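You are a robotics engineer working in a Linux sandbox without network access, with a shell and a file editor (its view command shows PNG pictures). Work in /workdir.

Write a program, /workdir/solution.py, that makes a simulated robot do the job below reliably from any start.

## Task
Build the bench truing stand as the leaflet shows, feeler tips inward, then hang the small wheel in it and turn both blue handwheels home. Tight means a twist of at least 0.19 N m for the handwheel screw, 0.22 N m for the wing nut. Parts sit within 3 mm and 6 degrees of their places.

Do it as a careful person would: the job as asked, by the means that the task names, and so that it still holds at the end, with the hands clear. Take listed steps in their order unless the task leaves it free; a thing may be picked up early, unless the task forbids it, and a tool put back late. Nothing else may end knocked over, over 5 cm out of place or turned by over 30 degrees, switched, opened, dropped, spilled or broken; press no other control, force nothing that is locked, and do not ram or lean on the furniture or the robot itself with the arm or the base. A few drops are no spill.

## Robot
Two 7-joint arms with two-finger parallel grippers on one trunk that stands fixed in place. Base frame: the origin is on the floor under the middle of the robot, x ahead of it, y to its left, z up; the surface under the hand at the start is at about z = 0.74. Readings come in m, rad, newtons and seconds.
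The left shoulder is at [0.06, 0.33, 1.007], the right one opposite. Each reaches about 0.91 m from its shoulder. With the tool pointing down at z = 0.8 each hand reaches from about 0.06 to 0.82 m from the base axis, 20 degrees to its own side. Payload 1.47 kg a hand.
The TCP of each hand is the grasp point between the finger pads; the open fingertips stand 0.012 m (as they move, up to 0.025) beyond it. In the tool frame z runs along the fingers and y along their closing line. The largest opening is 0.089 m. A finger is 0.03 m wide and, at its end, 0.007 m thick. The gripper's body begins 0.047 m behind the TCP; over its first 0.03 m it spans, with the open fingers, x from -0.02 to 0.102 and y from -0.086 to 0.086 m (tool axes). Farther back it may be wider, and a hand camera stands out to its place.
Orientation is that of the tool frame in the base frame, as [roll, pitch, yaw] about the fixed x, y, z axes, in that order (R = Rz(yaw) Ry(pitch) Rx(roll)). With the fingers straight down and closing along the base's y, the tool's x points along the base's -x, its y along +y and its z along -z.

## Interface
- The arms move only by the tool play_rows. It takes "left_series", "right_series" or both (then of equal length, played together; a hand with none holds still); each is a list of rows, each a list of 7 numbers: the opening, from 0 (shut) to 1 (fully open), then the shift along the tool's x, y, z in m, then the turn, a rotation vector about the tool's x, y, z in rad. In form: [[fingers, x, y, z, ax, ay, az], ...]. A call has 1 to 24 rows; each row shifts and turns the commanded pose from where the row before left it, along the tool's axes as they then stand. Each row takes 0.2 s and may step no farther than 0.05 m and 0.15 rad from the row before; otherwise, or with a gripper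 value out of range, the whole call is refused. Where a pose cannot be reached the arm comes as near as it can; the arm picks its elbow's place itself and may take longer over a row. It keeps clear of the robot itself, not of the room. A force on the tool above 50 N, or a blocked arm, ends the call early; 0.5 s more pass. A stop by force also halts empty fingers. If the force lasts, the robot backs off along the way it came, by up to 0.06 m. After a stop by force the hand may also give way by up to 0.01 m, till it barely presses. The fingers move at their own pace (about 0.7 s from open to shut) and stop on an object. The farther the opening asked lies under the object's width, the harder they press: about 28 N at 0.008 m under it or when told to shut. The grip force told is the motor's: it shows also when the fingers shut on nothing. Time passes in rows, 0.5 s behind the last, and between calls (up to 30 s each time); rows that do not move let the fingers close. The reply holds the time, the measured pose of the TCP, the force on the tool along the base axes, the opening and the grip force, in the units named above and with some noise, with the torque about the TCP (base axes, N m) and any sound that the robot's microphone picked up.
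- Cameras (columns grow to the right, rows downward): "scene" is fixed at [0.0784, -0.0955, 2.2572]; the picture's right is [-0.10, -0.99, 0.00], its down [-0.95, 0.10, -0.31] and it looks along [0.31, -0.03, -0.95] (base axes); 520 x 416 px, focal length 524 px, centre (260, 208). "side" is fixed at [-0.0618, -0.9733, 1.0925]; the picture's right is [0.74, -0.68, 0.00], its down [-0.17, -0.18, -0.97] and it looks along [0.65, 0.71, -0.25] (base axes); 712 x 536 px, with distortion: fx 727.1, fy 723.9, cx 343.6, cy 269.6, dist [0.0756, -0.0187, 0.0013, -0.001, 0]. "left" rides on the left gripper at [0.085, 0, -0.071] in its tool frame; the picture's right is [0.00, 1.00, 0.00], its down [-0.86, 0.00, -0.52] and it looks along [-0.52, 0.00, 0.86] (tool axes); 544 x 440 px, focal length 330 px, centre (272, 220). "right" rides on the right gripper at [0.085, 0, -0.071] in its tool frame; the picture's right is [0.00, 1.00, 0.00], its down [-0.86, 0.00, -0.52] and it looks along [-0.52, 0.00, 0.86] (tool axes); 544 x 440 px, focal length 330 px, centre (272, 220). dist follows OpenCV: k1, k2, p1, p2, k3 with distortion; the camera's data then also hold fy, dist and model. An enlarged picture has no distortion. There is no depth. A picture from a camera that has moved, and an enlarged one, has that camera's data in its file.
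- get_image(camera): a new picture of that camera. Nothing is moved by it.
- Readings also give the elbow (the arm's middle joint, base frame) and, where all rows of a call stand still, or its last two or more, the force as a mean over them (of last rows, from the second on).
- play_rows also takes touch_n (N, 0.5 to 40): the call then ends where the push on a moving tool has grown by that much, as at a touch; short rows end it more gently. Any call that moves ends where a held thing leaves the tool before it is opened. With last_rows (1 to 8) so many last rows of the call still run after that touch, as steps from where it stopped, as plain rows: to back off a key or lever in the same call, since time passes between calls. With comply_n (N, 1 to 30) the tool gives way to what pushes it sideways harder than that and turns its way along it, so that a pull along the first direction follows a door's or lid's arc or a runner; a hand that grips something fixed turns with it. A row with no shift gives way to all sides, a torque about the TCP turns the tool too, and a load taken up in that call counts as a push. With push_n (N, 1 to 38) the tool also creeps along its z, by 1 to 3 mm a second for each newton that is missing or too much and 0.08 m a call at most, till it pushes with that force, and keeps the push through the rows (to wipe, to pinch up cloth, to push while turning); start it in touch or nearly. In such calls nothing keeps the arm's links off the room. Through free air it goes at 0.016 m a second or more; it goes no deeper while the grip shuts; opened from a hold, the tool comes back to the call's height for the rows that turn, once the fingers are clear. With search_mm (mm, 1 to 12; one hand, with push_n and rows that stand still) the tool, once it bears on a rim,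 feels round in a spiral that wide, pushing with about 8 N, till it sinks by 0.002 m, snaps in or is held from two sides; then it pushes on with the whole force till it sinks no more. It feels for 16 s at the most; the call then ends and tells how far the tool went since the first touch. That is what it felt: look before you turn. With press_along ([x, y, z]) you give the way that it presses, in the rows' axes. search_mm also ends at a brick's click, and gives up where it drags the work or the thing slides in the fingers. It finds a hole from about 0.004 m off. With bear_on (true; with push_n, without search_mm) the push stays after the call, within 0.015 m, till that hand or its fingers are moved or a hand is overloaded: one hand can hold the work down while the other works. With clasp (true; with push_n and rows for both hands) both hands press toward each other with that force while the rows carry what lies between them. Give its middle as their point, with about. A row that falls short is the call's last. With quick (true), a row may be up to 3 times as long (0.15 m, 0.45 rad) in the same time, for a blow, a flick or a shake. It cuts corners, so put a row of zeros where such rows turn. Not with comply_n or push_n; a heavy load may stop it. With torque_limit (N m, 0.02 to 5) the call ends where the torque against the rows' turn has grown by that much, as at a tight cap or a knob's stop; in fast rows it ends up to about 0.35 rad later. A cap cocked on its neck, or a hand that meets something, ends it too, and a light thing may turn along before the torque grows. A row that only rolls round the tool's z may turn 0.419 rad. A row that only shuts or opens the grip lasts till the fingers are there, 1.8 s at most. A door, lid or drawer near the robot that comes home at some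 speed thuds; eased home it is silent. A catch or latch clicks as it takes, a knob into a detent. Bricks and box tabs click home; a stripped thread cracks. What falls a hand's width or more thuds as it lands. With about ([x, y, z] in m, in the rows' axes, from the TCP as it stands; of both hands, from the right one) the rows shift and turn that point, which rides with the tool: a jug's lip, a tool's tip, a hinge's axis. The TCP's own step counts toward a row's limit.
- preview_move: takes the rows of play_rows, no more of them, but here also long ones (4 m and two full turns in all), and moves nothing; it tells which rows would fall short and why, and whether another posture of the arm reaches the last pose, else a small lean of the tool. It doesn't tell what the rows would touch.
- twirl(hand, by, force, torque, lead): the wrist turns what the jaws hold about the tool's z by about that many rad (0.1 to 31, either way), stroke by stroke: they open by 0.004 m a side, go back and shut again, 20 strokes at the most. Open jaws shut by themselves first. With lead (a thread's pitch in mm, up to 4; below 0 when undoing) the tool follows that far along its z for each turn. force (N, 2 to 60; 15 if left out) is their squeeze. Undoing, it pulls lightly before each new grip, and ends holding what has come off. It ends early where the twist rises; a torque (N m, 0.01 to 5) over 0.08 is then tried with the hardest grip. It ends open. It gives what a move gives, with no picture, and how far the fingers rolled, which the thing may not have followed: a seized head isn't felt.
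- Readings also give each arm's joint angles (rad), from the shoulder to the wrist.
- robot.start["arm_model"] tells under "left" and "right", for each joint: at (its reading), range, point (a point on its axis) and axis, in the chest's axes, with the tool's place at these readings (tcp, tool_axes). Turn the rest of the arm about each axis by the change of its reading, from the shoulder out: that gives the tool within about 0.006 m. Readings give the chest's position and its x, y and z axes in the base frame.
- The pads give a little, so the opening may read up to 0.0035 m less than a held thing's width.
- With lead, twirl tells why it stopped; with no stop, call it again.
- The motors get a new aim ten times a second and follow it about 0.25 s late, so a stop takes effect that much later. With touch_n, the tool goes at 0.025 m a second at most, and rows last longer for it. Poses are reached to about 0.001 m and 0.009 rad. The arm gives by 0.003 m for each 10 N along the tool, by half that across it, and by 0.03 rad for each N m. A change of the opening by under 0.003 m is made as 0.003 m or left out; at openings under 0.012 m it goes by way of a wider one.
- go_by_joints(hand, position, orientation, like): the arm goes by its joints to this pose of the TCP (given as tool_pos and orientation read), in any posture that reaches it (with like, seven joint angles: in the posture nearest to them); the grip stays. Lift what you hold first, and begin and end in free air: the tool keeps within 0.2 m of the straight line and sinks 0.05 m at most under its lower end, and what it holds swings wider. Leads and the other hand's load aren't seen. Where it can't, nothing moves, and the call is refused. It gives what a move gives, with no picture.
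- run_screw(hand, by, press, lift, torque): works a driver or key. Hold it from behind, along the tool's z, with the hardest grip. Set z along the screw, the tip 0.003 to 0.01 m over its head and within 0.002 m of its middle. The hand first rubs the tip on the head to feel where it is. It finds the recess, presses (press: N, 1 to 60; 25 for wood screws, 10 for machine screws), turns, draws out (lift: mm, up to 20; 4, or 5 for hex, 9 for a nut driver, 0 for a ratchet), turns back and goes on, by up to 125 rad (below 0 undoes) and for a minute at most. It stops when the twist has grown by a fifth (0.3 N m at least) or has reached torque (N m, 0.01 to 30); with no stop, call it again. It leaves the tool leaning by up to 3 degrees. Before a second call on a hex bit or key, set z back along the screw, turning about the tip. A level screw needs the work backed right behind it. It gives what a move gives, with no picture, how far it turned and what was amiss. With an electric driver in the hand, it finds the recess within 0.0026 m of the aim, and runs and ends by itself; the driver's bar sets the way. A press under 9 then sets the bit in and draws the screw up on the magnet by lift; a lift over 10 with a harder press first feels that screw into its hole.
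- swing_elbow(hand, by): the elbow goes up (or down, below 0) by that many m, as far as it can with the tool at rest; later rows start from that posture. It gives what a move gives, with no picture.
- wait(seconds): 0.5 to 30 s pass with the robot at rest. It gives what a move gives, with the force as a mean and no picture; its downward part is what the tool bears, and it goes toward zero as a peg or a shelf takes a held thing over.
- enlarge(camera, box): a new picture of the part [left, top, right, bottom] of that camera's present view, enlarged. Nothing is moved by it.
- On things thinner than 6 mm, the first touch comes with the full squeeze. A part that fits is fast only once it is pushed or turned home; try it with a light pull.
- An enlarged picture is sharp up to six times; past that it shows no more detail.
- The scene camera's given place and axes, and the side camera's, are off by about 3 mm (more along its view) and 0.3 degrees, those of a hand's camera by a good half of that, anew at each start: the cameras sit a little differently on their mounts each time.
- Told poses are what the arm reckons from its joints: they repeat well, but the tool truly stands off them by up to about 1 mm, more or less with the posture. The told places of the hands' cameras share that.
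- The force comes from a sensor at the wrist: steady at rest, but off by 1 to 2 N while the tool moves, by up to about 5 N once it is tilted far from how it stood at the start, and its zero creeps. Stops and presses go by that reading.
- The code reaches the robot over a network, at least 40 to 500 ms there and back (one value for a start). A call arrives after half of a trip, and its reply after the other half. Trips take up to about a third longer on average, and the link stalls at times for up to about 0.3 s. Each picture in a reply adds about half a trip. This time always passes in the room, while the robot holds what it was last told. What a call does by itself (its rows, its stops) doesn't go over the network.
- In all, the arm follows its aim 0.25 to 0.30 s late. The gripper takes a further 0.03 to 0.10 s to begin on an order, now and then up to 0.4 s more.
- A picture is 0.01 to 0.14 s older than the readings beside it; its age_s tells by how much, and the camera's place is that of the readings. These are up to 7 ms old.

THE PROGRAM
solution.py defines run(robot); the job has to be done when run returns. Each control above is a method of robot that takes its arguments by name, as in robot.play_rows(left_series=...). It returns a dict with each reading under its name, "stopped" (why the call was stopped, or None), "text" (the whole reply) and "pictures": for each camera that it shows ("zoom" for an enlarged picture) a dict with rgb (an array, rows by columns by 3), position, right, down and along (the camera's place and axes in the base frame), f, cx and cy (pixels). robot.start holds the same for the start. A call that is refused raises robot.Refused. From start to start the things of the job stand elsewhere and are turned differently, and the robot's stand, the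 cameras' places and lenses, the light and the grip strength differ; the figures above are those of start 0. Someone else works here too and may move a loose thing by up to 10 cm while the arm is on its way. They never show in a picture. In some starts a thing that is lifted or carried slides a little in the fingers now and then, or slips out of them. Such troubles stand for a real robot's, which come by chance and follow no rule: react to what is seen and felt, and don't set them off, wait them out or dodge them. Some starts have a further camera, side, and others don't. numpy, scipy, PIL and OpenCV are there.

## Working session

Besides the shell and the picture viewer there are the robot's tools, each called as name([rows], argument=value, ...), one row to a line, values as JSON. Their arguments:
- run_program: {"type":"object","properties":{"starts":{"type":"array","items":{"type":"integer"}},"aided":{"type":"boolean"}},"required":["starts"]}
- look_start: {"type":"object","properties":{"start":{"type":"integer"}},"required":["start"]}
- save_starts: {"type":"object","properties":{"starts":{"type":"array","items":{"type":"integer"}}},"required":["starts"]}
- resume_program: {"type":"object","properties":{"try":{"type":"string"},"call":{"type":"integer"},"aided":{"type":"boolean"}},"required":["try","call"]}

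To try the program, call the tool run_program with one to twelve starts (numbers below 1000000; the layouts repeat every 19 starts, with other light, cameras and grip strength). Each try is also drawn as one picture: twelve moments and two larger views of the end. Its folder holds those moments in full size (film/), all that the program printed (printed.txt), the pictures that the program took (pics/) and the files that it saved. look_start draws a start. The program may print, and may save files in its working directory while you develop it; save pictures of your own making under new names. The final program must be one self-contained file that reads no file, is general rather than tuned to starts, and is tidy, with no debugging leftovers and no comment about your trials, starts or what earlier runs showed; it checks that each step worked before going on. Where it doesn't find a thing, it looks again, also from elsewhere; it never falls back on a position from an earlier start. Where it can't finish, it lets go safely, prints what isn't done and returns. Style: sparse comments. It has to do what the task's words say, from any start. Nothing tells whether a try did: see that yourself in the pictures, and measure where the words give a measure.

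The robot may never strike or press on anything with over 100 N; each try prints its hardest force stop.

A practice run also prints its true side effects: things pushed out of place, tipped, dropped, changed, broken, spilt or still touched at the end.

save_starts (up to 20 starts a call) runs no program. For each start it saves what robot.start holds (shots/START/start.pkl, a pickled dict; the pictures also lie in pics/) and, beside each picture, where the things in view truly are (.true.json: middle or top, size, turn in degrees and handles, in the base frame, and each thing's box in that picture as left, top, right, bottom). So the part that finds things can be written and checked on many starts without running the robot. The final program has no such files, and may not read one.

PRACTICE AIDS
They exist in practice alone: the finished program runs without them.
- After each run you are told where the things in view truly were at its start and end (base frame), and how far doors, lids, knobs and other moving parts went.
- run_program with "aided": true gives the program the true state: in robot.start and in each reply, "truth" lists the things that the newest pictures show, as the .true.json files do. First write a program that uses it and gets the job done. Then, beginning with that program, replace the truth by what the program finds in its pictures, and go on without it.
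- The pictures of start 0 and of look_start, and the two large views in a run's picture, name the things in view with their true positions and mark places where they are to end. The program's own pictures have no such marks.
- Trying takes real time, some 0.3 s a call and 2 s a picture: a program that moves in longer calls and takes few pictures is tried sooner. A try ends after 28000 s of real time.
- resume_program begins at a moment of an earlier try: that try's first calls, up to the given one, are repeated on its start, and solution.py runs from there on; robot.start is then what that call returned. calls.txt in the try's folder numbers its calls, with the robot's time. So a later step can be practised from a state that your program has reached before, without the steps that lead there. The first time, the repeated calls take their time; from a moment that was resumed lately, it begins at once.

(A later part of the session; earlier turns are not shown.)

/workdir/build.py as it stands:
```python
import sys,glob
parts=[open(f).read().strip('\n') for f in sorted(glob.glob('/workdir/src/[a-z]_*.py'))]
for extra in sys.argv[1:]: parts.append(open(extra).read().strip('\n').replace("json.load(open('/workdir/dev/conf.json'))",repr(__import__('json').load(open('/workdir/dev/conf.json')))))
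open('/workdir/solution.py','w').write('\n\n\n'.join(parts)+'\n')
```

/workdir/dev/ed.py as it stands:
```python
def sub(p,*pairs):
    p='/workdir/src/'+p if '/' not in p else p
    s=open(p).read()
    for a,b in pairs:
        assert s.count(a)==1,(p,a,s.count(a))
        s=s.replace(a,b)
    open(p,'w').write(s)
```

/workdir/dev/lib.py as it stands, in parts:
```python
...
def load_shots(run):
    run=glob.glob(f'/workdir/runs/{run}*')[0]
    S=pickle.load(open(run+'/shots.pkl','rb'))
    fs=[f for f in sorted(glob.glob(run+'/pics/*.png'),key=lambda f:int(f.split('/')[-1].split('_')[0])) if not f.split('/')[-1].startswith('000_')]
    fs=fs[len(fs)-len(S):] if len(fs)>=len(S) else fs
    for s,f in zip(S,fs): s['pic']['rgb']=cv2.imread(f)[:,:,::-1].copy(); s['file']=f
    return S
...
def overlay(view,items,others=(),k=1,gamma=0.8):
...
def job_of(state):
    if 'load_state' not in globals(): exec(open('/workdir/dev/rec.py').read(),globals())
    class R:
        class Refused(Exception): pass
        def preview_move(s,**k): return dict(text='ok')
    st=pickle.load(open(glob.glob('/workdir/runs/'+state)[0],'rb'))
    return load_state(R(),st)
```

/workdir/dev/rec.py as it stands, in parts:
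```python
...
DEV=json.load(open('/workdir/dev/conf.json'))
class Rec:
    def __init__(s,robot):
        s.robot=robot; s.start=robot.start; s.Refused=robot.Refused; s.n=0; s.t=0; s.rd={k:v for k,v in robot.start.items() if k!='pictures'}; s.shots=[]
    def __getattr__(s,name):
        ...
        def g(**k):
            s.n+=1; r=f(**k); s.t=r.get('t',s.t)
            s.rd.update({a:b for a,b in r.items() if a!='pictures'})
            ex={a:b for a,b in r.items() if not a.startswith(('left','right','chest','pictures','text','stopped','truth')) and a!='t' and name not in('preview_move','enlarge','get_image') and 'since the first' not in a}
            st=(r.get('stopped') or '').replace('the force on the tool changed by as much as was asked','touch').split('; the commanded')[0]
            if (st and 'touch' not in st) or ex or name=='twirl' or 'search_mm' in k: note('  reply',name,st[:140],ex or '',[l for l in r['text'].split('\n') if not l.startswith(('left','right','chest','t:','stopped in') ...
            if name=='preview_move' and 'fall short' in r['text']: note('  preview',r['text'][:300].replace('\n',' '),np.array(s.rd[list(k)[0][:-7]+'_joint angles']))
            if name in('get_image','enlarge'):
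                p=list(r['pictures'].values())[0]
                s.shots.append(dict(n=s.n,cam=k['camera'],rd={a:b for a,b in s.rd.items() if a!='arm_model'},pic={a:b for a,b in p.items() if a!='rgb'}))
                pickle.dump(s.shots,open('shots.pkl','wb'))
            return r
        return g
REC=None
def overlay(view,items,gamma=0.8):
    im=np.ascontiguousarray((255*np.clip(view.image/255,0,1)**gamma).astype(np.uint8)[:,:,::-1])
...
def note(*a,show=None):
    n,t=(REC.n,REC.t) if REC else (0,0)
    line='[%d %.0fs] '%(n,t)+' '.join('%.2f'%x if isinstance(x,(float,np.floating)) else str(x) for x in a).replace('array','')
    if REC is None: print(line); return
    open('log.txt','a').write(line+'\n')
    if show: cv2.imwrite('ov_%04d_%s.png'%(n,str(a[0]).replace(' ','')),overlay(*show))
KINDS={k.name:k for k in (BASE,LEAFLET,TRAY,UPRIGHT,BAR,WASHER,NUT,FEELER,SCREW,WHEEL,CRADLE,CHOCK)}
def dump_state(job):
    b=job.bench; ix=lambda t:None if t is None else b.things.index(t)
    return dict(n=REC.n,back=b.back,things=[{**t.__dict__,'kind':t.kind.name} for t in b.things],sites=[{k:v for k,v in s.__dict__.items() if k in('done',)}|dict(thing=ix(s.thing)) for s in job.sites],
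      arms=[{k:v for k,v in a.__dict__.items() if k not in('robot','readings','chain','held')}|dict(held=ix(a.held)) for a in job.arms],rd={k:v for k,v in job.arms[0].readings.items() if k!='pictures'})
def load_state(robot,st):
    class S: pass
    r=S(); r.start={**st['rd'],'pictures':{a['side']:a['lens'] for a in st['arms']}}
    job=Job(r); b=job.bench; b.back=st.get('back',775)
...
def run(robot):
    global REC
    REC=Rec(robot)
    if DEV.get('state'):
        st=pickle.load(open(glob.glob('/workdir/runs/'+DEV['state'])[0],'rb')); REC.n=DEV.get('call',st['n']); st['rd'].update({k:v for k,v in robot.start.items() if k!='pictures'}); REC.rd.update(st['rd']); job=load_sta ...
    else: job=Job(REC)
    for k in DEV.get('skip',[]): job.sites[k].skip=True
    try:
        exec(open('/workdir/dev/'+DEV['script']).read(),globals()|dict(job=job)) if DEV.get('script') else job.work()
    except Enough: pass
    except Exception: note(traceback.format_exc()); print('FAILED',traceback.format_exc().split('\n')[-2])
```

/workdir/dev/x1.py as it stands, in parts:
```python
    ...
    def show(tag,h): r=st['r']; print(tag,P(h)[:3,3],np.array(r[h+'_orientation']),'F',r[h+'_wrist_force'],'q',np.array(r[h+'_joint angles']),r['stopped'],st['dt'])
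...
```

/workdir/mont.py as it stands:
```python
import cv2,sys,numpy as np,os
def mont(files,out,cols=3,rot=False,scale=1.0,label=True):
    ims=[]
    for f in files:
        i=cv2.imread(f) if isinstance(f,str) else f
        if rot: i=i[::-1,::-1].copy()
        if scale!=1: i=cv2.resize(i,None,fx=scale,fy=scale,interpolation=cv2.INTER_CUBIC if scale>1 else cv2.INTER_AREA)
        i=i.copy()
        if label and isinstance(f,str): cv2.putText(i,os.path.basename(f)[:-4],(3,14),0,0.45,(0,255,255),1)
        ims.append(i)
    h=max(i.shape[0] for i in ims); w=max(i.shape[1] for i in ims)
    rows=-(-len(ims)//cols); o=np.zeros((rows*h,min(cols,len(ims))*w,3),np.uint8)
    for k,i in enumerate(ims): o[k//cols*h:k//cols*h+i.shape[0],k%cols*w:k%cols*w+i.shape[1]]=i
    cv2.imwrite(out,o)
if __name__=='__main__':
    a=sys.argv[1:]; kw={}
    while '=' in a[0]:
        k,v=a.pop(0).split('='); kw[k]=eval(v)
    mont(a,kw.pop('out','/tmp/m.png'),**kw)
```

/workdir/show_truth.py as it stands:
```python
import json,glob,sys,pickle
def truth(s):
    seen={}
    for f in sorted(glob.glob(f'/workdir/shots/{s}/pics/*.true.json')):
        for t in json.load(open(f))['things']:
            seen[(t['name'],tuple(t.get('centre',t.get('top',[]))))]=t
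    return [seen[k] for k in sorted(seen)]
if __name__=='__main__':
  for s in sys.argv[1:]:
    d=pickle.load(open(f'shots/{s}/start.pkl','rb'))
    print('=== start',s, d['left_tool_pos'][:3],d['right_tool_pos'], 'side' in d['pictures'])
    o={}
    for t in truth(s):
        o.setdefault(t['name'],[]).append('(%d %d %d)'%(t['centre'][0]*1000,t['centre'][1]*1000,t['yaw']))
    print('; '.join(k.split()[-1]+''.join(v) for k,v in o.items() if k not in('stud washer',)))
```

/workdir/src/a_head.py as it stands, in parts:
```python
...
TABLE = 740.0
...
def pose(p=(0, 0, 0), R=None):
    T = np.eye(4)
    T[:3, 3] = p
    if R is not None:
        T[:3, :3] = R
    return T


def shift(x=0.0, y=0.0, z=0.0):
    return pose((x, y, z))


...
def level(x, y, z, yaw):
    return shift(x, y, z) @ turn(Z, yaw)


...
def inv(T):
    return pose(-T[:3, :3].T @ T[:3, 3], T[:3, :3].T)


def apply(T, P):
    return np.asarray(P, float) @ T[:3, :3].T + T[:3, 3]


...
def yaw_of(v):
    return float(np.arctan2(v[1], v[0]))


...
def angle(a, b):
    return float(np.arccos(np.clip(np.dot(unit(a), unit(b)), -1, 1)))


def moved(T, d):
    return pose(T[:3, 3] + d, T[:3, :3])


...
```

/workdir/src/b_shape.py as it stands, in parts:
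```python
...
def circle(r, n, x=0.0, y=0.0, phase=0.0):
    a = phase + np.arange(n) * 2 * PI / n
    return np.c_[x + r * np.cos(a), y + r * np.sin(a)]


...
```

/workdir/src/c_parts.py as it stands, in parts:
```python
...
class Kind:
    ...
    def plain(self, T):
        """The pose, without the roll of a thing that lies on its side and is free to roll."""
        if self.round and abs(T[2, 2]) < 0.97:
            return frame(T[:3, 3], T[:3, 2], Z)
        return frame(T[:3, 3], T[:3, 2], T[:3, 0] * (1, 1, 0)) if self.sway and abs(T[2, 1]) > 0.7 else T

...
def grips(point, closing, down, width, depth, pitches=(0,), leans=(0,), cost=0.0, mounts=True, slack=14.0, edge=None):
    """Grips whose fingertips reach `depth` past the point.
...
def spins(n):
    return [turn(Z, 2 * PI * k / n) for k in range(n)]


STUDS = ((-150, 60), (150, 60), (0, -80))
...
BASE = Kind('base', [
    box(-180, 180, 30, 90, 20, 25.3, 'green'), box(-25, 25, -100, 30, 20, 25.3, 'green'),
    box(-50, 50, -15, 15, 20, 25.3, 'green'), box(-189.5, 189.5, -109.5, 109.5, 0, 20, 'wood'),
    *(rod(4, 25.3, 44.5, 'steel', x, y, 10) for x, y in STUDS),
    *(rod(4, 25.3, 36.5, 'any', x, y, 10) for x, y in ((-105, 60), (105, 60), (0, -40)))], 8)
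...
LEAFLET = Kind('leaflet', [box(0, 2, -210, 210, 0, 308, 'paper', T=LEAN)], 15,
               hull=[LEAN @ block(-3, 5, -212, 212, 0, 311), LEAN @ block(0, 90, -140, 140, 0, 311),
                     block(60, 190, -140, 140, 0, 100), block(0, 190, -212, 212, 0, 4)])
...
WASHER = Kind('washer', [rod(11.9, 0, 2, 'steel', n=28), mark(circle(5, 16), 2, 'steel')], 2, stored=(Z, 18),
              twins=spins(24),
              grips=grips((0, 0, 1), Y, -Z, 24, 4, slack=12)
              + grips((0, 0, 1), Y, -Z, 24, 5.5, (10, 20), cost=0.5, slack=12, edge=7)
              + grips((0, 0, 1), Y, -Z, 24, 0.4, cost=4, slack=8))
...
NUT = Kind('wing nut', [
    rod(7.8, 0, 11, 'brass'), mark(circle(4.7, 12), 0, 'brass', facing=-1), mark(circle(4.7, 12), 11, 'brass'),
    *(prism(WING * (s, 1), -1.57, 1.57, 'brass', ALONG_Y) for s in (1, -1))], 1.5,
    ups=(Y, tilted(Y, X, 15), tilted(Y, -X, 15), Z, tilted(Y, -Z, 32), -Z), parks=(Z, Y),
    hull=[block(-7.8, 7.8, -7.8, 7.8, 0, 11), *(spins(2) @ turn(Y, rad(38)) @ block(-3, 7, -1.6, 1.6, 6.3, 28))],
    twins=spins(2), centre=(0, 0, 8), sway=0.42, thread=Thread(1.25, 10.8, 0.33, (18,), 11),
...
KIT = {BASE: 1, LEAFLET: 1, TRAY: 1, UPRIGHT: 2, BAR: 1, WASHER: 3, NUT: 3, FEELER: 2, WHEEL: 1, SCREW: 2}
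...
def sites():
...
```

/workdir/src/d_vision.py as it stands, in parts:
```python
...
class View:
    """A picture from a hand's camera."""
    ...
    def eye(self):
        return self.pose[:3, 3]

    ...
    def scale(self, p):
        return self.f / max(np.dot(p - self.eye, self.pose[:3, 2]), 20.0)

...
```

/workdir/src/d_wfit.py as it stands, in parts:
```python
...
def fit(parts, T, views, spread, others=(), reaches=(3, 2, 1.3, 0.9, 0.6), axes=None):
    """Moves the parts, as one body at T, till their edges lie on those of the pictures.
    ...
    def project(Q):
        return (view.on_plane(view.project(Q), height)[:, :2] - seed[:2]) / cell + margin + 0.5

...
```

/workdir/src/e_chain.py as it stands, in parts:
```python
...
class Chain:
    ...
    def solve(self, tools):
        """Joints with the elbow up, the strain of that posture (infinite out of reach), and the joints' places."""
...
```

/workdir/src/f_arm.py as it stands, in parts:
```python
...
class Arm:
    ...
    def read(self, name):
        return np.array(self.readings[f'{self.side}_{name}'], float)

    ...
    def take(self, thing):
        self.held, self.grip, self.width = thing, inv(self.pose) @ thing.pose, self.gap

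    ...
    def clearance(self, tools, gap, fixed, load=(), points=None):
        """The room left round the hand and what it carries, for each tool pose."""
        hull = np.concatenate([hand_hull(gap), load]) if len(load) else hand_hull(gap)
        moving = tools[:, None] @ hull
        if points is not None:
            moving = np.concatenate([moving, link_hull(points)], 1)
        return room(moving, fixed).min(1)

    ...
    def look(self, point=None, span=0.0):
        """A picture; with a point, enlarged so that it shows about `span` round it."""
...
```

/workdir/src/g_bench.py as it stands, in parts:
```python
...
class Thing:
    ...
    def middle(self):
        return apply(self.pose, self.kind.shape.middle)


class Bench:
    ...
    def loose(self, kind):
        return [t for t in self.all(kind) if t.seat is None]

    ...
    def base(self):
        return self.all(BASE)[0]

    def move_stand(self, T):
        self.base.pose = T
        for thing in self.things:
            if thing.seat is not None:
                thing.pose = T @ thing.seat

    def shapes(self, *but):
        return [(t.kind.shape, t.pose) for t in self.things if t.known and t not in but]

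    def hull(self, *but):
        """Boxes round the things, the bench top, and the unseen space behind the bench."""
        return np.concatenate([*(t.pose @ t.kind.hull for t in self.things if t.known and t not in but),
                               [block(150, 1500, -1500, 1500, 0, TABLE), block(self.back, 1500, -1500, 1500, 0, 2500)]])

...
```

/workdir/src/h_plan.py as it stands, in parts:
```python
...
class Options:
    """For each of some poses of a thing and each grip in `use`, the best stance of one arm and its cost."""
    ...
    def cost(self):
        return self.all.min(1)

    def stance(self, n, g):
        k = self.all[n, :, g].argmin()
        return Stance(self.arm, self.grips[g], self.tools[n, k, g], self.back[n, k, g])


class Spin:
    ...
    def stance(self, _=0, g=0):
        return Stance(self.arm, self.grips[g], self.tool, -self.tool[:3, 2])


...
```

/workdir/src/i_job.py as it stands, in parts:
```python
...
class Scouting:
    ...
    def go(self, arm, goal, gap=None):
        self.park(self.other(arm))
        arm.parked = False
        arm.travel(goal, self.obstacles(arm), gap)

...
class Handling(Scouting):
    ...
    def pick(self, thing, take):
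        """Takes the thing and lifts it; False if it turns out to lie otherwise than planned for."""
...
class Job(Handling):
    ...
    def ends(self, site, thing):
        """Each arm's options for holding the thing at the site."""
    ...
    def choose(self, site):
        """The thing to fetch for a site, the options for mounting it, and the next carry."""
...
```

View /tmp/m.png

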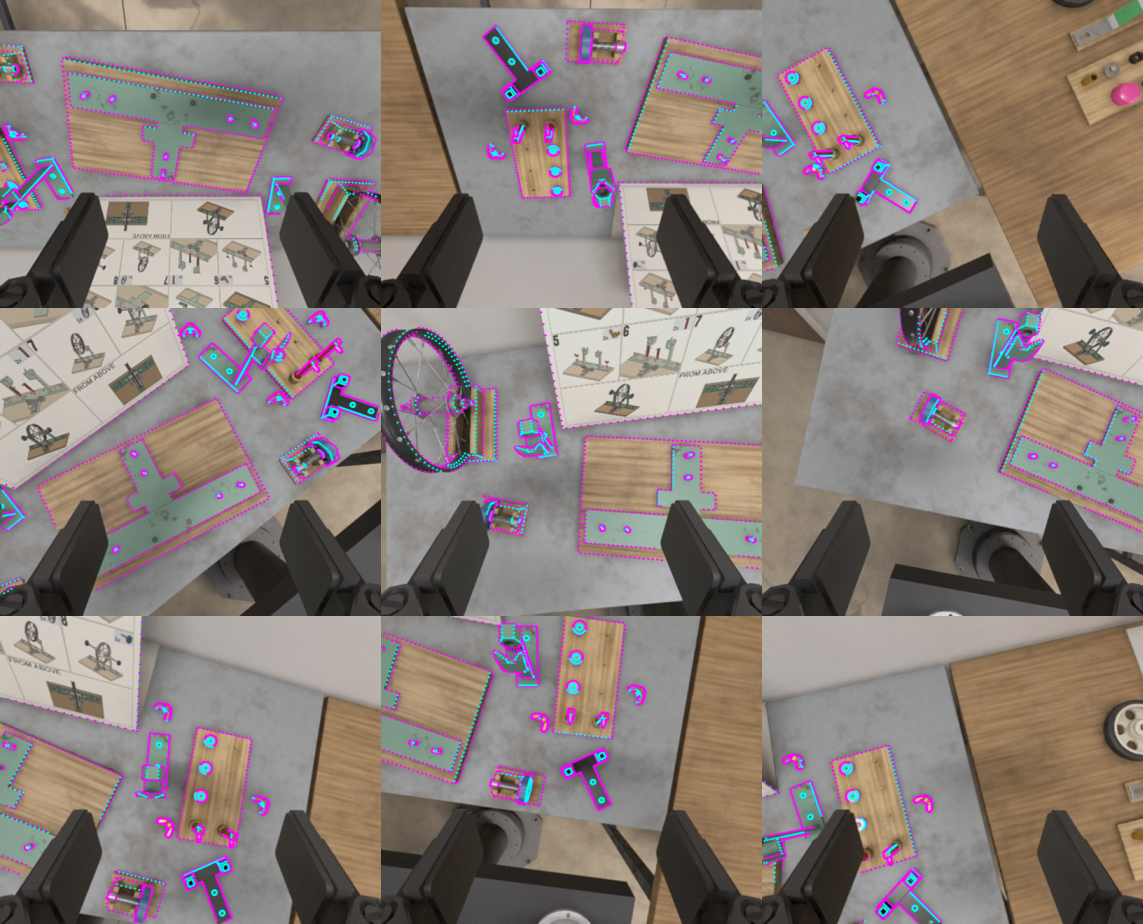

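```bash
cd /workdir && python3 show_truth.py 16 17 | grep -o "base([^)]*)"; cat > /tmp/t.py <<'EOF'
exec(open('/workdir/dev/lib.py').read())
for st,k in(('025_start15/state_6_*',6),('025_start19/state_7_*',7)):
    job=job_of(st); B=job.bench; site=job.sites[k]
    print(st,B.back,B.base.pose[:3,3],[(t.kind.name,t.middle.round()) for t in B.things if t.kind is LEAFLET], (B.base.pose@site.seat)[:3,3])
    for th in B.loose(NUT):
        E=job.ends(site,th); print(th.middle,[e.least for e in E],[Options(a,NUT,[NUT.plain(th.pose)],B.hull(th),30*Z).cost.min() for a in job.arms])
    for a in job.arms:
        T=B.base.pose@site.seat; tools=T@NUT.grips[0].pose@np.array(spins(36)); Q,strain,pts=a.chain.solve(tools)
        g=NUT.grips[0]
        print(a.side,strain[::3]); 
        for t in B.things:
            c=np.min([a.clearance(tools@shift(z=z),g.width+g.slack,t.pose@t.kind.hull,points=pts) for z in(-20,0,10.8)],0)
            if c.min()<3: print('  ',t.kind.name,c.round().astype(int))
EOF
python3 /tmp/t.py
```

```text
base(425 56 -85)
base(462 100 -89)
025_start15/state_6_* 889.8568745040515 [554.29  54.61 739.37] [('leaflet', array([775.,  68., 873.]))] [616.47 203.72 783.88]
[ 529.13 -193.51  747.86] [inf, inf] [np.float64(0.005051595225648908), np.float64(8.37777625051217e-11)]
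[ 383.5  -285.29  747.87] [inf, inf] [np.float64(1.1761297164633118), np.float64(0.5152047450698791)]
[ 791.74 -313.38  747.86] [inf, inf] [np.float64(inf), np.float64(1.0602963408459192)]
left [0. 0. 0. 0. 0. 0. 0. 0. 0. 0. 0. 0.]
   base [3 2 2 2 2 2 2 2 2 3 2 2 2 2 2 2 2 2 3 2 2 2 2 2 2 2 2 3 2 2 2 2 2 2 2 2]
   upright [  3   1   0   2   0  -1  -1  -1  -1   0  -1  -1  -1  -1   0   7  -5 -16 -22 -16  -4   7   0  -1  -1  -1  -1   0  -1  -1  -1  -1   0   2   0   1]
right [inf inf inf inf inf inf inf inf inf inf inf inf]
   base [3 2 2 2 2 2 2 2 2 3 2 2 2 2 2 2 2 2 3 2 2 2 2 2 2 2 2 3 2 2 2 2 2 2 2 2]
   upright [  3   1   0   2   0  -1  -1  -1  -1   0  -1  -1  -1  -1   0   7  -5 -16 -22 -16  -4   7   0  -1  -1  -1  -1   0  -1  -1  -1  -1   0   2   0   1]
025_start19/state_7_* 901.8954249966075 [ 551.27 -122.36  739.15] [('leaflet', array([ 783., -109.,  873.]))] [ 621.78 -267.72  783.64]
[ 673.95 -585.64  747.85] [inf, inf] [np.float64(inf), np.float64(0.5000000007709516)]
[ 777.21 -416.02  747.86] [inf, inf] [np.float64(inf), np.float64(0.5603174078916714)]
left [inf inf inf inf inf inf inf inf inf inf inf inf]
   base [3 2 2 2 2 2 2 2 2 3 2 2 2 2 2 2 2 2 3 2 2 2 2 2 2 2 2 3 2 2 2 2 2 2 2 2]
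   upright [-20 -17  -7   6   1   0   1   1   0   1   0   1   1   0   1   3   1   2   4   2   1   3   1   0   1   1   0   1   0   1   1   0   1   7  -2 -14]
right [0. 0. 0. 0. 0. 0. 0. 0. 0. 0. 0. 0.]
   base [3 2 2 2 2 2 2 2 2 3 2 2 2 2 2 2 2 2 3 2 2 2 2 2 2 2 2 3 2 2 2 2 2 2 2 2]
   upright [-20 -17  -7   6   1   0   1   1   0   1   0   1   1   0   1   3   1   2   4   2   1   3   1   0   1   1   0   1   0   1   1   0   1   7  -2 -14]
```

```bash
cd /workdir && grep -n "=== site\|TROUBLE" runs/025_start31/log.txt | cut -c1-100 | tail -22; ./lg 025:31 465 640 130 | cut -c1-330 | head -90
```

```text
35:[86 148s] === site 2
45:[106 178s] === site 3
55:[132 213s] === site 4
67:[158 256s] === site 5
77:[183 286s] === site 6
117:[293 510s] === site 7
150:[386 699s] === site 8
183:[475 884s] === site 9
208:[542 980s] TROUBLE the feeler does not go in
209:[542 980s] === site trouble
223:[577 1029s] === site 10
234:[602 1063s] === site 11
258:[675 1176s] TROUBLE the wheel does not go in
259:[675 1176s] === site trouble
286:[751 1290s] TROUBLE the wheel does not go in
287:[751 1290s] === site trouble
314:[830 1406s] TROUBLE the wheel does not go in
315:[830 1406s] === site trouble
317:[835 1414s] TROUBLE the left arm did not arrive (None)
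318:[835 1414s] === site trouble
319:[837 1416s] TROUBLE the left arm did not arrive (None)
320:[837 1416s] === site trouble

475 stand 0.60 (-0.2 -0.1 0.1) 0.05; mounted 0.62 (-0.4 0.8 1.1) 1.10; === site 9; plan feeler right 4 True; 
479 relocate feeler 0.62 (-1.5 -0.1 0.1) 0.28; 
488 gripped feeler 10.10 (-0 -0.5 -0.6) (0.6 0.8 -0.1); 
489 tip -1.00 0.87; 
494 held 0.55 (0.9 -0.1 4.8) (0.1 -1 0.1); stand 0.75 (-0.3 0.1 0.2) -0.13; aim (-0.2 -2.1 4.4); 
497 in 1.79 (-0.3 -0 1.8) (1.1 1.1 0.5); 
500 wiggled 1.79 (-0.1 -0 1.8) (1 1.3 0.7); 
504 held 0.54 (0.3 -0 -0.5) (-0.2 0.8 0); stand 0.75 (0.3 -0.2 0.1) -0.02; aim (0.3 -0.4 -0.6); 
510 in 2.49 (-0.3 0.1 2.5) (0.9 1.2 0.6); 
513 wiggled 2.49 (0.1 0.4 2.5) (0.9 1.1 0.2); 
517 held 0.53 (0.1 0 -0.2) (0 1 -0); stand 0.74 (0.1 0 0.1) -0.02; aim (0 0 -0.2); 
523 in 2.90 (-0.1 0.1 2.9) (1.1 0.9 0.4); 
528 wiggled 2.90 (-0.2 0.1 2.9) (1.1 1 0.8); 
532 held 0.56 (-0 0 -0.3) (-0 1.4 0); stand 0.73 (0 -0.2 0.2) 0.03; aim (-0 -0.1 -0.2); 
538 in 3.33 (0.7 -0.1 3.3) (0.5 0.8 0.6); 
541 wiggled 3.23 (0.6 0.1 3.2) (0.8 0.9 0.4); 
542 TROUBLE the feeler does not go in; === site trouble; 
546 held 0.65 (-0.6 0 0.4) (-0 1.6 0.1); 
549 set down True (0.6 0.2 2.5) (0.5 0.4 0.2); 
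552 relocate feeler 0.72 (1.1 -0.2 0) 0.30; plan feeler right 4 True; 
555 relocate feeler 0.72 (-0 0.3 0) 0.03; 
561 gripped feeler 10.10 (-0.3 0.4 0.7) (0.7 0.4 0); 
562 tip -1.00 0.87; 
567 held 0.50 (-0 -0.5 -0.6) (-0.1 0 0.4); stand 0.74 (-0.1 0.2 0) 0.01; aim (0.4 0.3 -0.7); 
574 in 0.88 (0.1 -0.1 0.9) (1.1 0.5 0.6); 
577 stand 0.68 (0.1 0.3 0.5) 0.14; mounted 0.66 (0.1 2.6 4.1) 1.05; === site 10; plan feeler right 4 True; 
581 relocate feeler 0.57 (-1.2 0.3 0.1) 0.41; 
587 gripped feeler 10.10 (0.4 0.1 0.1) (1.1 1 0.2); 
588 tip -1.00 0.91; 
593 held 0.60 (0.2 -0.6 -0.8) (-0.3 0 0.5); stand 0.63 (0.8 0.6 0.1) 0.08; aim (0.3 0.6 -1.3); 
599 in 0.78 (-0.2 -0.2 0.8) (1.2 0.8 0.3); 
602 stand 0.69 (-0.1 -1 0.6) 0.01; mounted 0.69 (-0.2 -2.2 3.8) 0.69; === site 11; plan wheel left 3 True; 
609 relocate wheel 0.79 (0.3 0.1 0) 0.11; 
618 gripped wheel 25.50 (0.6 0.5 0.6) (0.2 0.6 1.1); 
623 held 0.70 (1.2 0.1 -0.9) (-0.2 0 0); stand 0.60 (0.5 0.7 -0.4) -0.17; aim (-0.2 0.8 -2.4); 
629 in 2.20 (-0 -0.1 2.2) (0.6 0.3 -0.6); 
632 wiggled 2.30 (0.5 0 2.3) (0.4 0.8 -0.5); 
636 held 0.66 (0.2 0.1 -0.7) (-0 0 0.1); stand 0.58 (-0.3 -0.1 -0.8) 0.01; aim (-0.1 0 -1); 
```

```bash
cd /workdir && grep -n "=== site\|TROUBLE" runs/025_start15/log.txt | cut -c1-70 | head -12; ./lg 025:15 150 262 130 | cut -c1-300 | head -60; ls runs/025_start15 | grep ov_0[12]| tr '\n' ' '
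```

```text
11:[25 33s] === site 0
31:[70 138s] === site 1
37:[87 164s] TROUBLE the upright has left the fingers
38:[87 164s] === site trouble
52:[120 209s] === site 2
62:[149 253s] === site 3
83:[202 335s] === site 4
95:[233 382s] === site 5
105:[261 420s] === site 6
106:[261 420s] TROUBLE no hand can bring the wing nut to its place
107:[261 420s] === site trouble
108:[261 420s] TROUBLE no hand can bring the wing nut to its place

153 relocate washer 0.72 (0.8 -0.5 -0) 0.01; 
161 gripped washer 23.90 (0.3 -0.6 0.4) (0.2 0.5 0.1); 
166 held 0.52 (-0.5 -0.1 0.3) (0 0.9 0); 
169 set down True (-0.7 0.5 3.1) (-0.1 0.2 1.2); 
172 relocate washer 0.74 (-0.8 0.8 -0) 0.02; plan washer left 2 True; 
176 elbow (-0 -0.6 -0.4 2.1 -0.2 1.6 0.5); 
180 relocate washer 0.71 (-2.1 -2.1 -0) 0.00; 
183 gripped washer 23.90 (-0.6 -1.3 1.1) (-1.3 -3.1 1.3); 
187 held 0.60 (-4.7 -0 1.1) (-0 3.7 0); stand 0.32 (-0.5 -4.2 -0.2) -0.15; aim (2.7 -7.5 1.5); 
190 held 0.61 (1.6 0 -0) (-0 -2 0); stand 0.33 (0.4 -0.3 0.3) -0.22; aim (-0.7 0.8 0.2); 
196 in 4.56 (0 0.2 4.6) (-0.3 -0.8 -0.1); 
199 wiggled 0.96 (-0.2 -0 1) (0 -0.5 -0.1); 
202 stand 0.21 (-0.9 0.7 -0.8) 0.01; mounted 0.73 (-0.6 1 2.8) 2.70; === site 4; plan washer right 2 True; 
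209 relocate washer 0.72 (0.9 -0.2 -0) 0.02; 
218 gripped washer 23.20 (-0.6 0.1 -0.3) (0.4 0.2 0.9); 
223 held 0.59 (-2.6 -0.1 -0.3) (0 1.6 -0); stand 0.35 (0.8 1.9 -0.7) -0.13; aim (2.7 3.7 0.1); 
229 in 6.05 (-0.1 0.5 6) (0 -0.2 0.1); 
230 row 2 (right hand): sank  ; felt -0.45 (-0.4 -2 -0.5) (-0.3 0.8 0.8); 
233 stand 0.50 (0.1 -0.6 -0.9) 0.03; mounted 0.60 (-0.4 -0.5 -1) 0.68; === site 5; plan washer right 0 True; 
237 relocate washer 0.64 (0.9 -0.4 -0) 0.02; 
245 gripped washer 23.20 (0.4 0.3 0) (0.4 -0.2 0.2); 
250 held 0.66 (-3.3 -0.1 1.4) (0.1 2.8 -0.1); stand 0.41 (1.2 0.1 -0.2) 0.06; aim (-1.6 2 1.9); 
258 in 0.67 (0.9 -0.1 0.7) (1.3 0 -0.1); 
261 stand 0.67 (-0.3 0.6 -0.6) 0.10; mounted 0.76 (0.1 0.1 -0.8) 1.95; === site 6; TROUBLE no hand can bring the wing nut to its place; === site trouble; TROUBLE no hand can bring the wing nut to its place; === site trouble; TROUBLE no hand can bring the wing nut to its place; === site trouble; TROU
ov_0108_aim.png ov_0111_aim.png ov_0120_mounted.png ov_0124_relocate.png ov_0138_aim.png ov_0149_mounted.png ov_0153_relocate.png ov_0169_setdown.png ov_0172_relocate.png ov_0180_relocate.png ov_0187_aim.png ov_0190_aim.png ov_0202_mounted.png ov_0209_relocate.png ov_0223_aim.png ov_0233_mounted.png ov_0237_relocate.png ov_0250_aim.png ov_0261_mounted.png 
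```

```bash
cd /workdir && ./mm 3 0.9 025_start15/ov_0180* 025_start15/ov_0187* 025_start15/ov_0190* 025_start15/ov_0202* 025_start15/ov_0223* 025_start15/ov_0233*
```

```text
['ov_0180_relocate.png', 'ov_0187_aim.png', 'ov_0190_aim.png', 'ov_0202_mounted.png', 'ov_0223_aim.png', 'ov_0233_mounted.png']
```

View /tmp/m.png

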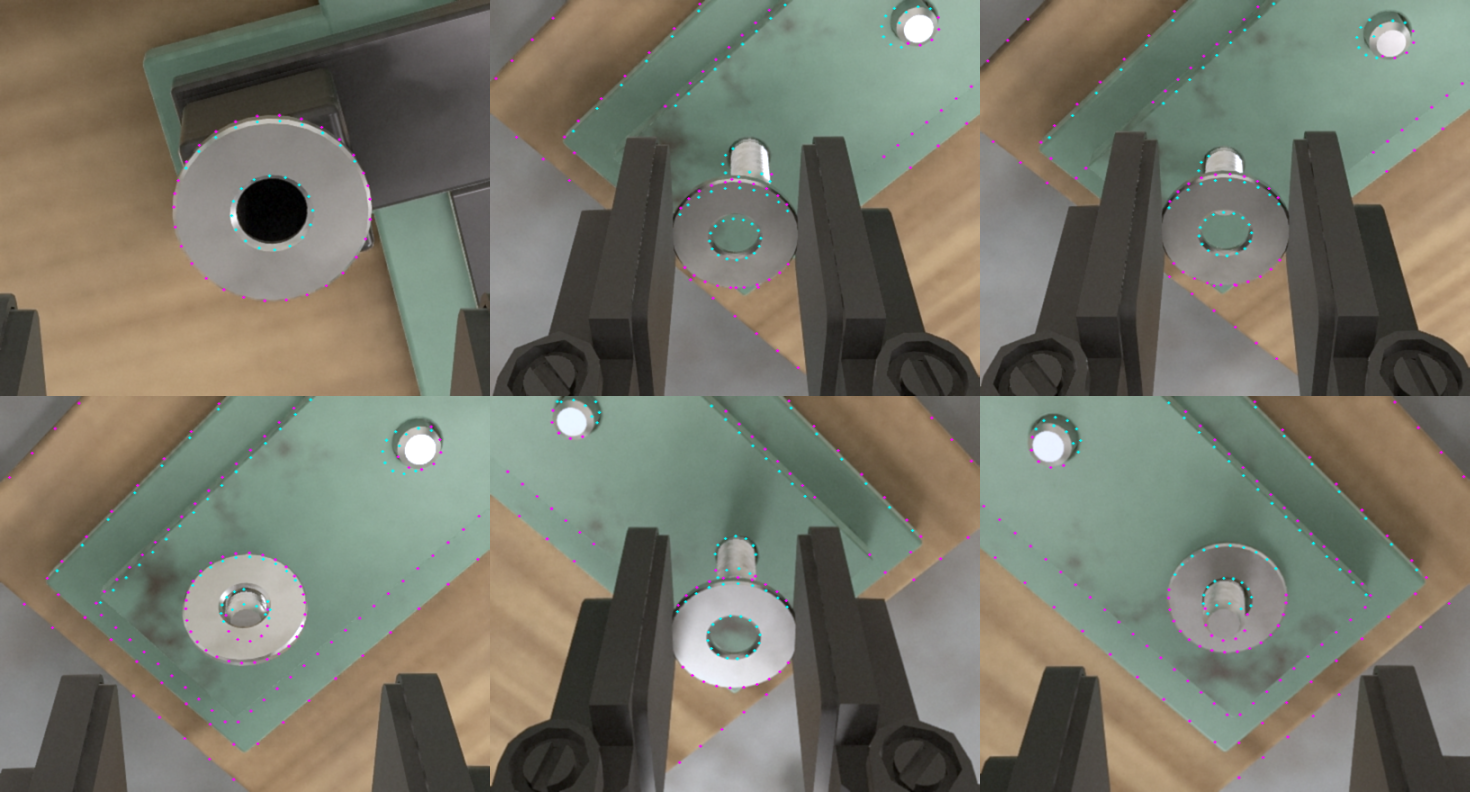

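```bash
cd /workdir && cat > dev/t_stand.py <<'EOF'
exec(open('/workdir/dev/lib.py').read())
import re
def cases(run,sites_=(3,4,5)):
    S={s['n']:s for s in load_shots(run)}; log=open('/workdir/runs/'+run+'/log.txt').read().split('\n'); k=None
    for l in log:
        m=re.match(r'\[(\d+) \d+s\] (.*)',l)
        if not m: continue
        n,t=int(m[1]),m[2]
        if t.startswith('=== site') and t.split()[-1].isdigit(): k=int(t.split()[-1]); st='%s/state_%d_%d.pkl'%(run,k,n); first=True
        if t.startswith('plan'): w=t.split(); gi=int(w[-2])
        if t.startswith('aim') and k in sites_ and first:
            first=False; job=job_of(st); s=S[n]; arm=job.arms[s['cam']=='right']; site=job.sites[k]
            arm.readings.update(s['rd']); view=View(s['pic'],arm.side,arm.mount,arm.white,arm.gap)
            th=job.bench.loose(site.kind)[0]; arm.held=th; arm.grip=inv(site.kind.grips[gi].pose); th.pose=view.tool@arm.grip
            yield n,k,job,arm,site,view
if __name__=='__main__':
  ims=[]
  for run in sys.argv[1:]:
    for n,k,job,arm,site,view in cases(run,(3,4)):
        bench=job.bench; point=apply(arm.held.pose,site.focus)
        parts=[(BASE.shape,np.eye(4))]+[(t.kind.shape,t.seat) for t in bench.things if t.seat is not None]
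        B=level(*bench.base.pose[:2,3],TABLE,yaw_of(bench.base.pose[:3,0])); others=bench.shapes(bench.base,*(t for t in bench.things if t.seat is not None))
        R=[]
        for d in [(0,0)]+list(circle(4,6)):
            T,sup=fit(parts,moved(B,np.r_[d,0]),[view],(2,2,.7,.001,.001,.004),others,(3,2,1.2,.8,.5,.4),pose(point))
            R.append((sup,apply(T@inv(B),point)-point,T))
        print(run,n,k,arm.side,' '.join('%.2f(%.1f %.1f %.1f)'%(r[0],*r[1]) for r in R))
        T=max(R,key=lambda r:r[0])[2]; bench.move_stand(T); ims.append(overlay(view,bench.shapes()))
  mont(ims,'/tmp/m.png',cols=4,scale=.7)
EOF
python3 dev/t_stand.py 025_start14 025_start15 025_start18 025_start19 025_start31
```

```text
<function run at 0x7f7588cc9ee0> 134 3 right 0.22(0.7 -2.7 0.2) 0.23(0.9 -2.2 0.3) 0.10(0.7 2.1 0.4) 0.11(0.2 -0.2 -0.2) 0.34(-5.8 -2.7 -0.0) 0.23(0.7 -2.8 0.2) 0.23(0.8 -2.8 0.3)
<function run at 0x7f7588cc9ee0> 162 4 right 0.28(-2.3 -0.2 -0.8) 0.28(3.7 0.5 -0.1) 0.28(3.4 1.0 0.4) 0.28(-2.4 -0.0 -0.7) 0.28(-2.4 -0.3 -0.8) 0.27(-2.3 -0.8 -0.9) 0.21(3.7 -0.7 -0.2)
025_start15 187 3 left 0.32(-0.5 -4.2 -0.1) 0.03(1.4 -1.6 0.0) 0.14(-0.1 2.7 0.5) 0.10(-1.1 2.7 -0.5) 0.30(-1.9 -4.1 -0.2) 0.27(-1.2 -4.0 -0.5) 0.32(-0.2 -4.6 0.3)
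025_start15 223 4 right 0.35(0.8 2.0 -0.6) 0.34(1.3 2.1 -0.4) 0.36(1.0 2.2 -0.3) 0.28(-0.1 2.5 0.0) 0.30(-5.4 2.5 -0.1) 0.10(-0.1 -3.4 0.1) 0.17(1.0 -2.8 0.2)
025_start18 147 3 right 0.24(0.0 -0.4 0.1) 0.23(3.4 -0.5 0.1) 0.07(1.2 1.4 -0.9) 0.26(0.2 0.1 -0.3) 0.19(-1.7 -0.2 0.4) 0.24(0.3 -1.2 -0.6) 0.16(0.8 -1.7 -0.0)
025_start19 154 3 right 0.33(0.6 -0.7 -0.2) 0.32(0.8 -0.7 -0.0) 0.14(0.5 1.2 0.2) 0.11(-0.4 3.7 -0.4) 0.30(-5.4 -1.3 0.0) 0.25(-0.2 -0.9 -0.1) 0.33(0.7 -0.8 -0.0)
025_start19 180 4 right 0.16(-0.2 0.9 -0.0) 0.22(0.7 0.9 -0.1) 0.22(0.7 1.0 0.0) 0.23(-0.9 1.2 0.5) 0.20(-2.5 0.8 0.0) 0.14(-1.5 -3.1 -0.1) 0.16(0.9 -3.0 -0.1)
025_start31 124 3 right 0.36(-0.1 -1.3 -0.1) 0.13(4.0 -1.3 -0.3) 0.32(0.3 6.4 -0.1) 0.27(-0.0 3.7 -0.1) 0.35(-0.8 -1.4 0.4) 0.35(-0.4 -1.4 0.1) 0.35(0.1 -1.3 -0.2)
025_start31 148 4 right 0.40(-0.6 1.1 -0.1) 0.22(1.9 1.1 -0.1) 0.27(0.5 1.4 0.4) 0.41(-0.8 1.2 0.0) 0.31(-1.9 1.0 -0.2) 0.15(-1.0 -2.6 -0.3) 0.20(-0.1 -1.5 -0.1)
```

View /tmp/m.png

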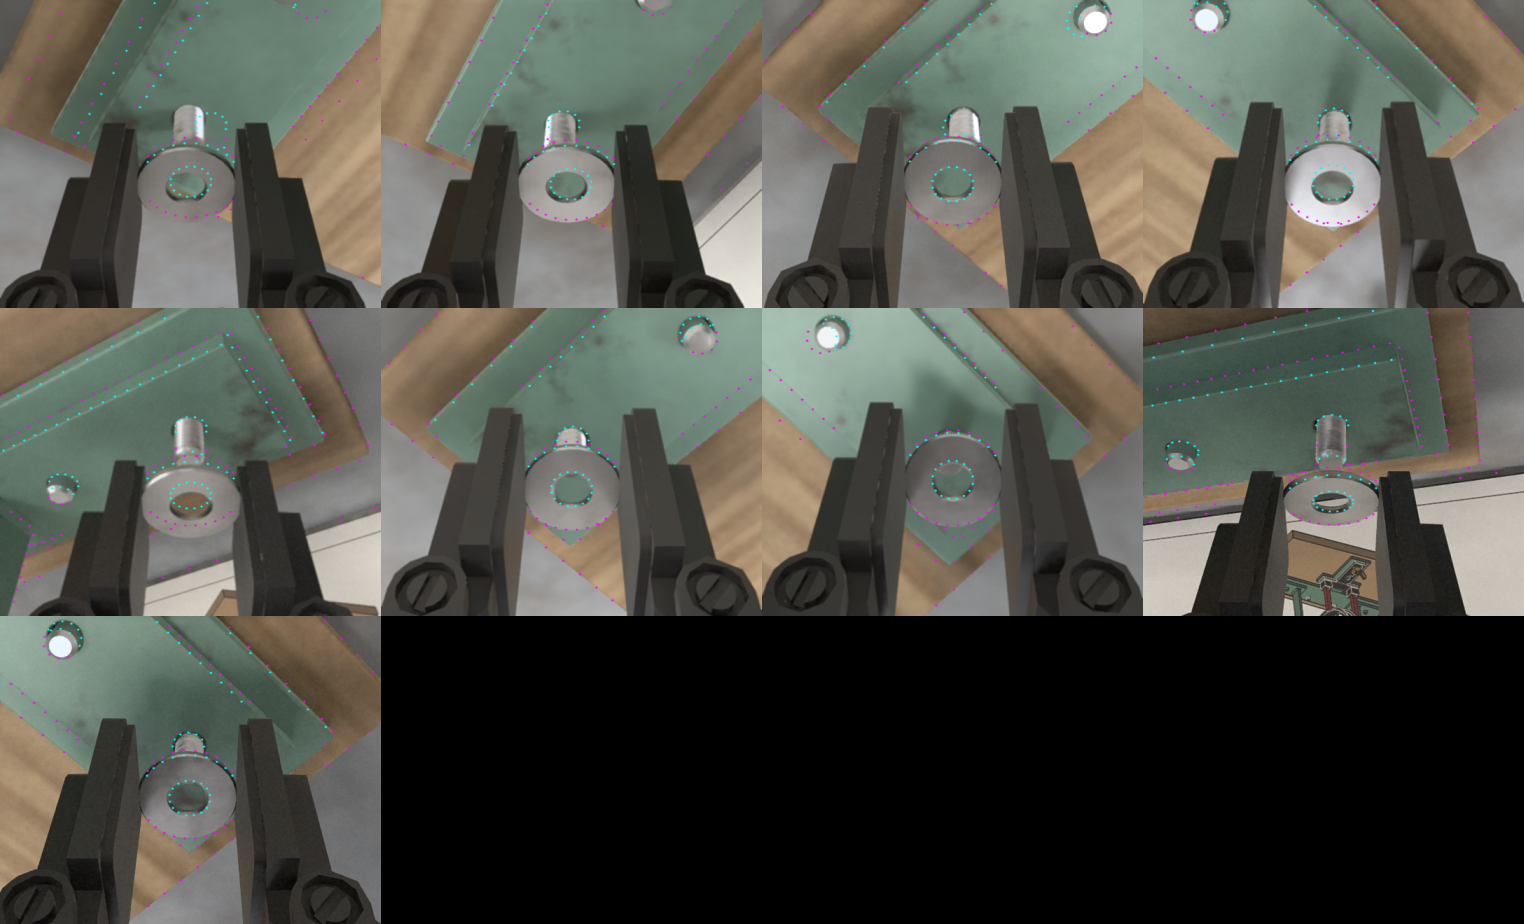

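```bash
cd /workdir && cat > /tmp/t.py <<'EOF'
exec(open('/workdir/dev/lib.py').read())
ims=[]
for run,n,k in [('025_start14',145,3),('025_start14',172,4),('025_start14',198,5),('025_start15',233,4),('025_start15',261,5),('025_start31',132,3),('025_start31',158,4),('025_start31',183,5)]:
    S={s['n']:s for s in load_shots(run)}; job=job_of('%s/state_%d_%d.pkl'%(run,k+1,n)); s=S[n]; arm=job.arms[s['cam']=='right']
    view=View(s['pic'],arm.side,arm.mount,arm.white,36); p=apply(job.bench.base.pose,(*STUDS[k-3],38)); u,v=view.project(p); sc=view.scale(p); h=int(17*sc)
    im=s['pic']['rgb'][max(int(v)-h,0):int(v)+h,int(u)-h:int(u)+h,::-1]; ims.append(cv2.resize(im,(400,400),interpolation=cv2.INTER_CUBIC)); print(sc,np.degrees(angle(view.eye-p,Z)))
mont(ims,'/tmp/m.png',cols=4,scale=1)
EOF
python3 /tmp/t.py
```

```text
5.639740962520511 33.080065314570675
5.670912334304777 33.72507030527512
5.638953412601647 31.24041213355303
5.663043607371483 24.69695361274433
5.6529804931347405 33.06972988327838
5.5850563403356634 49.47917423306803
5.6588703751669875 26.817422931136772
5.6476301770017825 33.52963108288505
```

View /tmp/m.png

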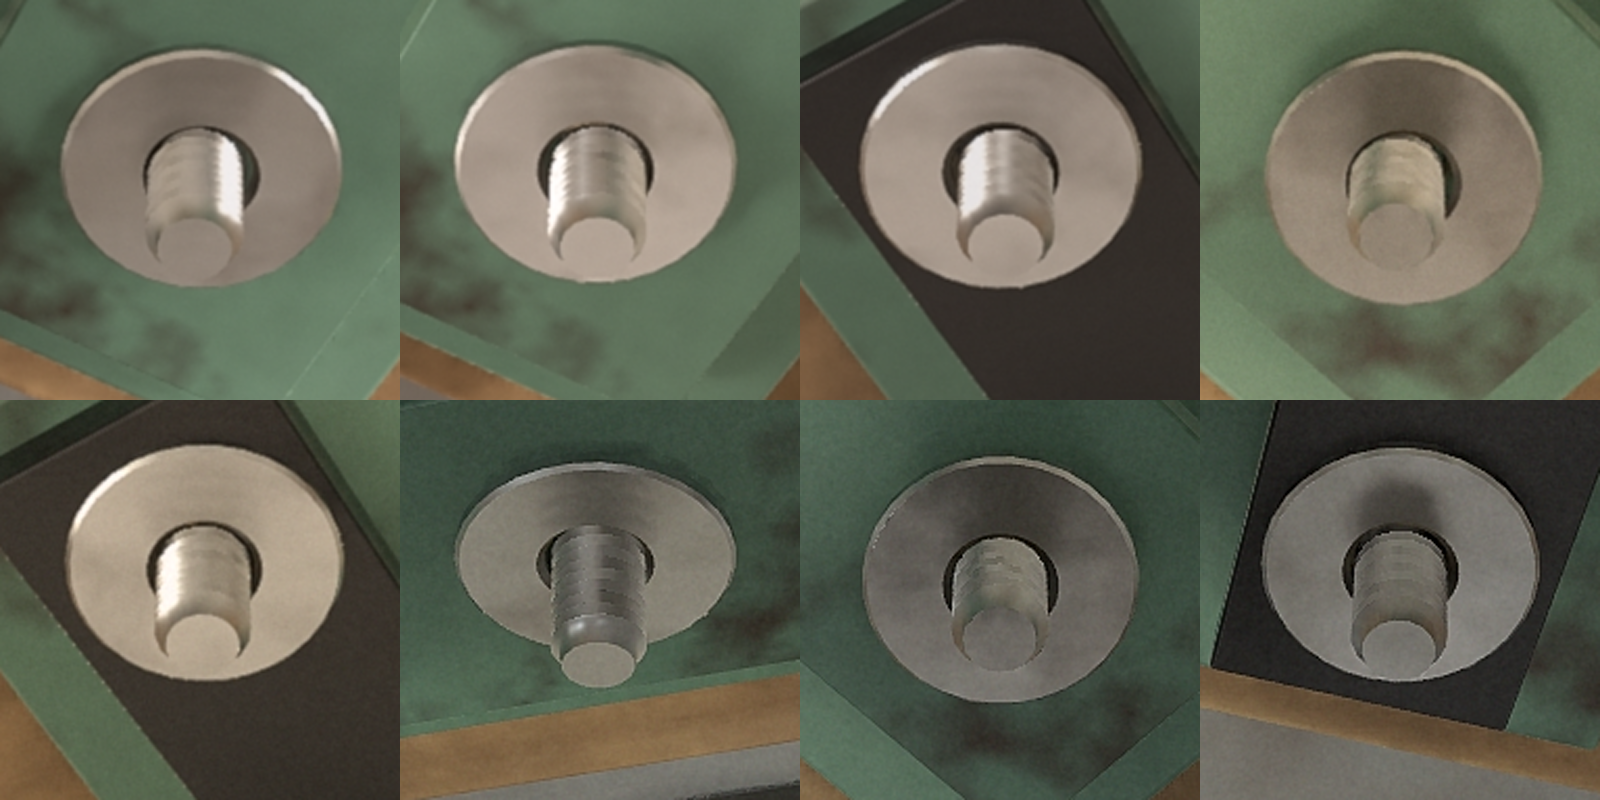

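```bash
cd /workdir && python3 -c "
import json;print(json.load(open('shots/15/pics/000_left.true.json'))['things'][:3])"; python3 - <<'EOF'
exec(open('/workdir/dev/ed.py').read())
sub('/workdir/dev/rec.py',
("""                s.shots.append(dict(n=s.n,""","""                s.truth=r.get('truth'); s.shots.append(dict(n=s.n,"""),
("s.n=0; s.t=0;","s.n=0; s.t=0; s.truth=None;"),
("""    if REC is None: print(line); return
""","""    if REC is None: print(line); return
    if REC.truth and JOB and a[0] in('aim','set down','mounted','relocate','searched'):
        def err(k,T):
            c=apply(T,k.shape.corners); m=(c.min(0)+c.max(0))/2 if k is not BASE else apply(T,k.shape.middle)
            d=[m-1000*np.array(x['centre']) for x in REC.truth if x['name']==NAMES.get(k.name) and 'centre' in x]
            return min(d,key=norm).round(1) if d else None
        h=[x.held for x in JOB.arms if x.held]
        if a[0] in('aim','set down') and h: line+=' ERR %s'%err(h[0].kind,h[0].pose)
        elif show: k=[k for k in KIT if k.shape is show[1][-1][0]]; line+=' ERR %s'%err(k[0],show[1][-1][1]) if k else ''
        if a[0]=='aim': line+=' B %s'%err(BASE,JOB.bench.base.pose)
"""),
("REC=None\n","REC=JOB=None\nNAMES={'base':'stand base','upright':'stand upright','gauge bar':'gauge bar','washer':'stud washer','wing nut':'wing nut','feeler':'rim feeler','handwheel':'handwheel screw','wheel':'small spoked wheel'}\n"),
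("    global REC\n","    global REC,JOB\n"),
("    for k in DEV.get('skip'","    JOB=job\n    for k in DEV.get('skip'"))
EOF
cat > dev/x5.py <<'EOF'
site=job.sites[5]; thing,ends,(take,put,place)=job.choose(site); arm=take.arm
def snap(tag):
    v=arm.look(thing.middle,30); T=arm.pose@arm.grip if arm.held else thing.pose
    note(tag,[(x['centre'],x.get('size')) for x in REC.truth if 'washer' in x['name'] and abs(x['centre'][0]*1000-T[0,3])+abs(x['centre'][1]*1000-T[1,3])<30],apply(T,WASHER.shape.middle),arm.pose[:3,0],show=(v,[(WASHER.shape,T)]))
old=arm.take
def take_(t): old(t); snap('taken')
arm.take=take_
job.pick(thing,take); thing.pose=arm.pose@arm.grip; snap('lifted')
st=ends[job.arms.index(arm)].stance(0,WASHER.grips.index(take.grip)); job.go(arm,moved(st.tool,16*Z)); thing.pose=arm.pose@arm.grip; snap('carried')
EOF
echo '{"state":"025_start15/state_5_233.pkl","script":"x5.py"}' > dev/conf.json; python3 build.py dev/rec.py
```

```text
[{'name': 'stand base', 'centre': [0.554, 0.054, 0.762], 'size': [0.38, 0.22, 0.045], 'yaw': -91.0, 'tilt': 0, 'foot_top_z': [0.74, 0.785], 'box': [83, 150, 363, 281]}, {'name': 'stand upright', 'centre': [0.749, -0.215, 0.823], 'size': [0.166, 0.04, 0.125], 'yaw': -7.0, 'tilt': 90, 'foot_top_z': [0.74, 0.906], 'box': [18, 288, 103, 382]}, {'name': 'stand upright', 'centre': [0.607, 0.327, 0.823], 'size': [0.166, 0.04, 0.125], 'yaw': 7.0, 'tilt': 90, 'foot_top_z': [0.74, 0.906], 'box': [382, 221, 462, 297]}]
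```

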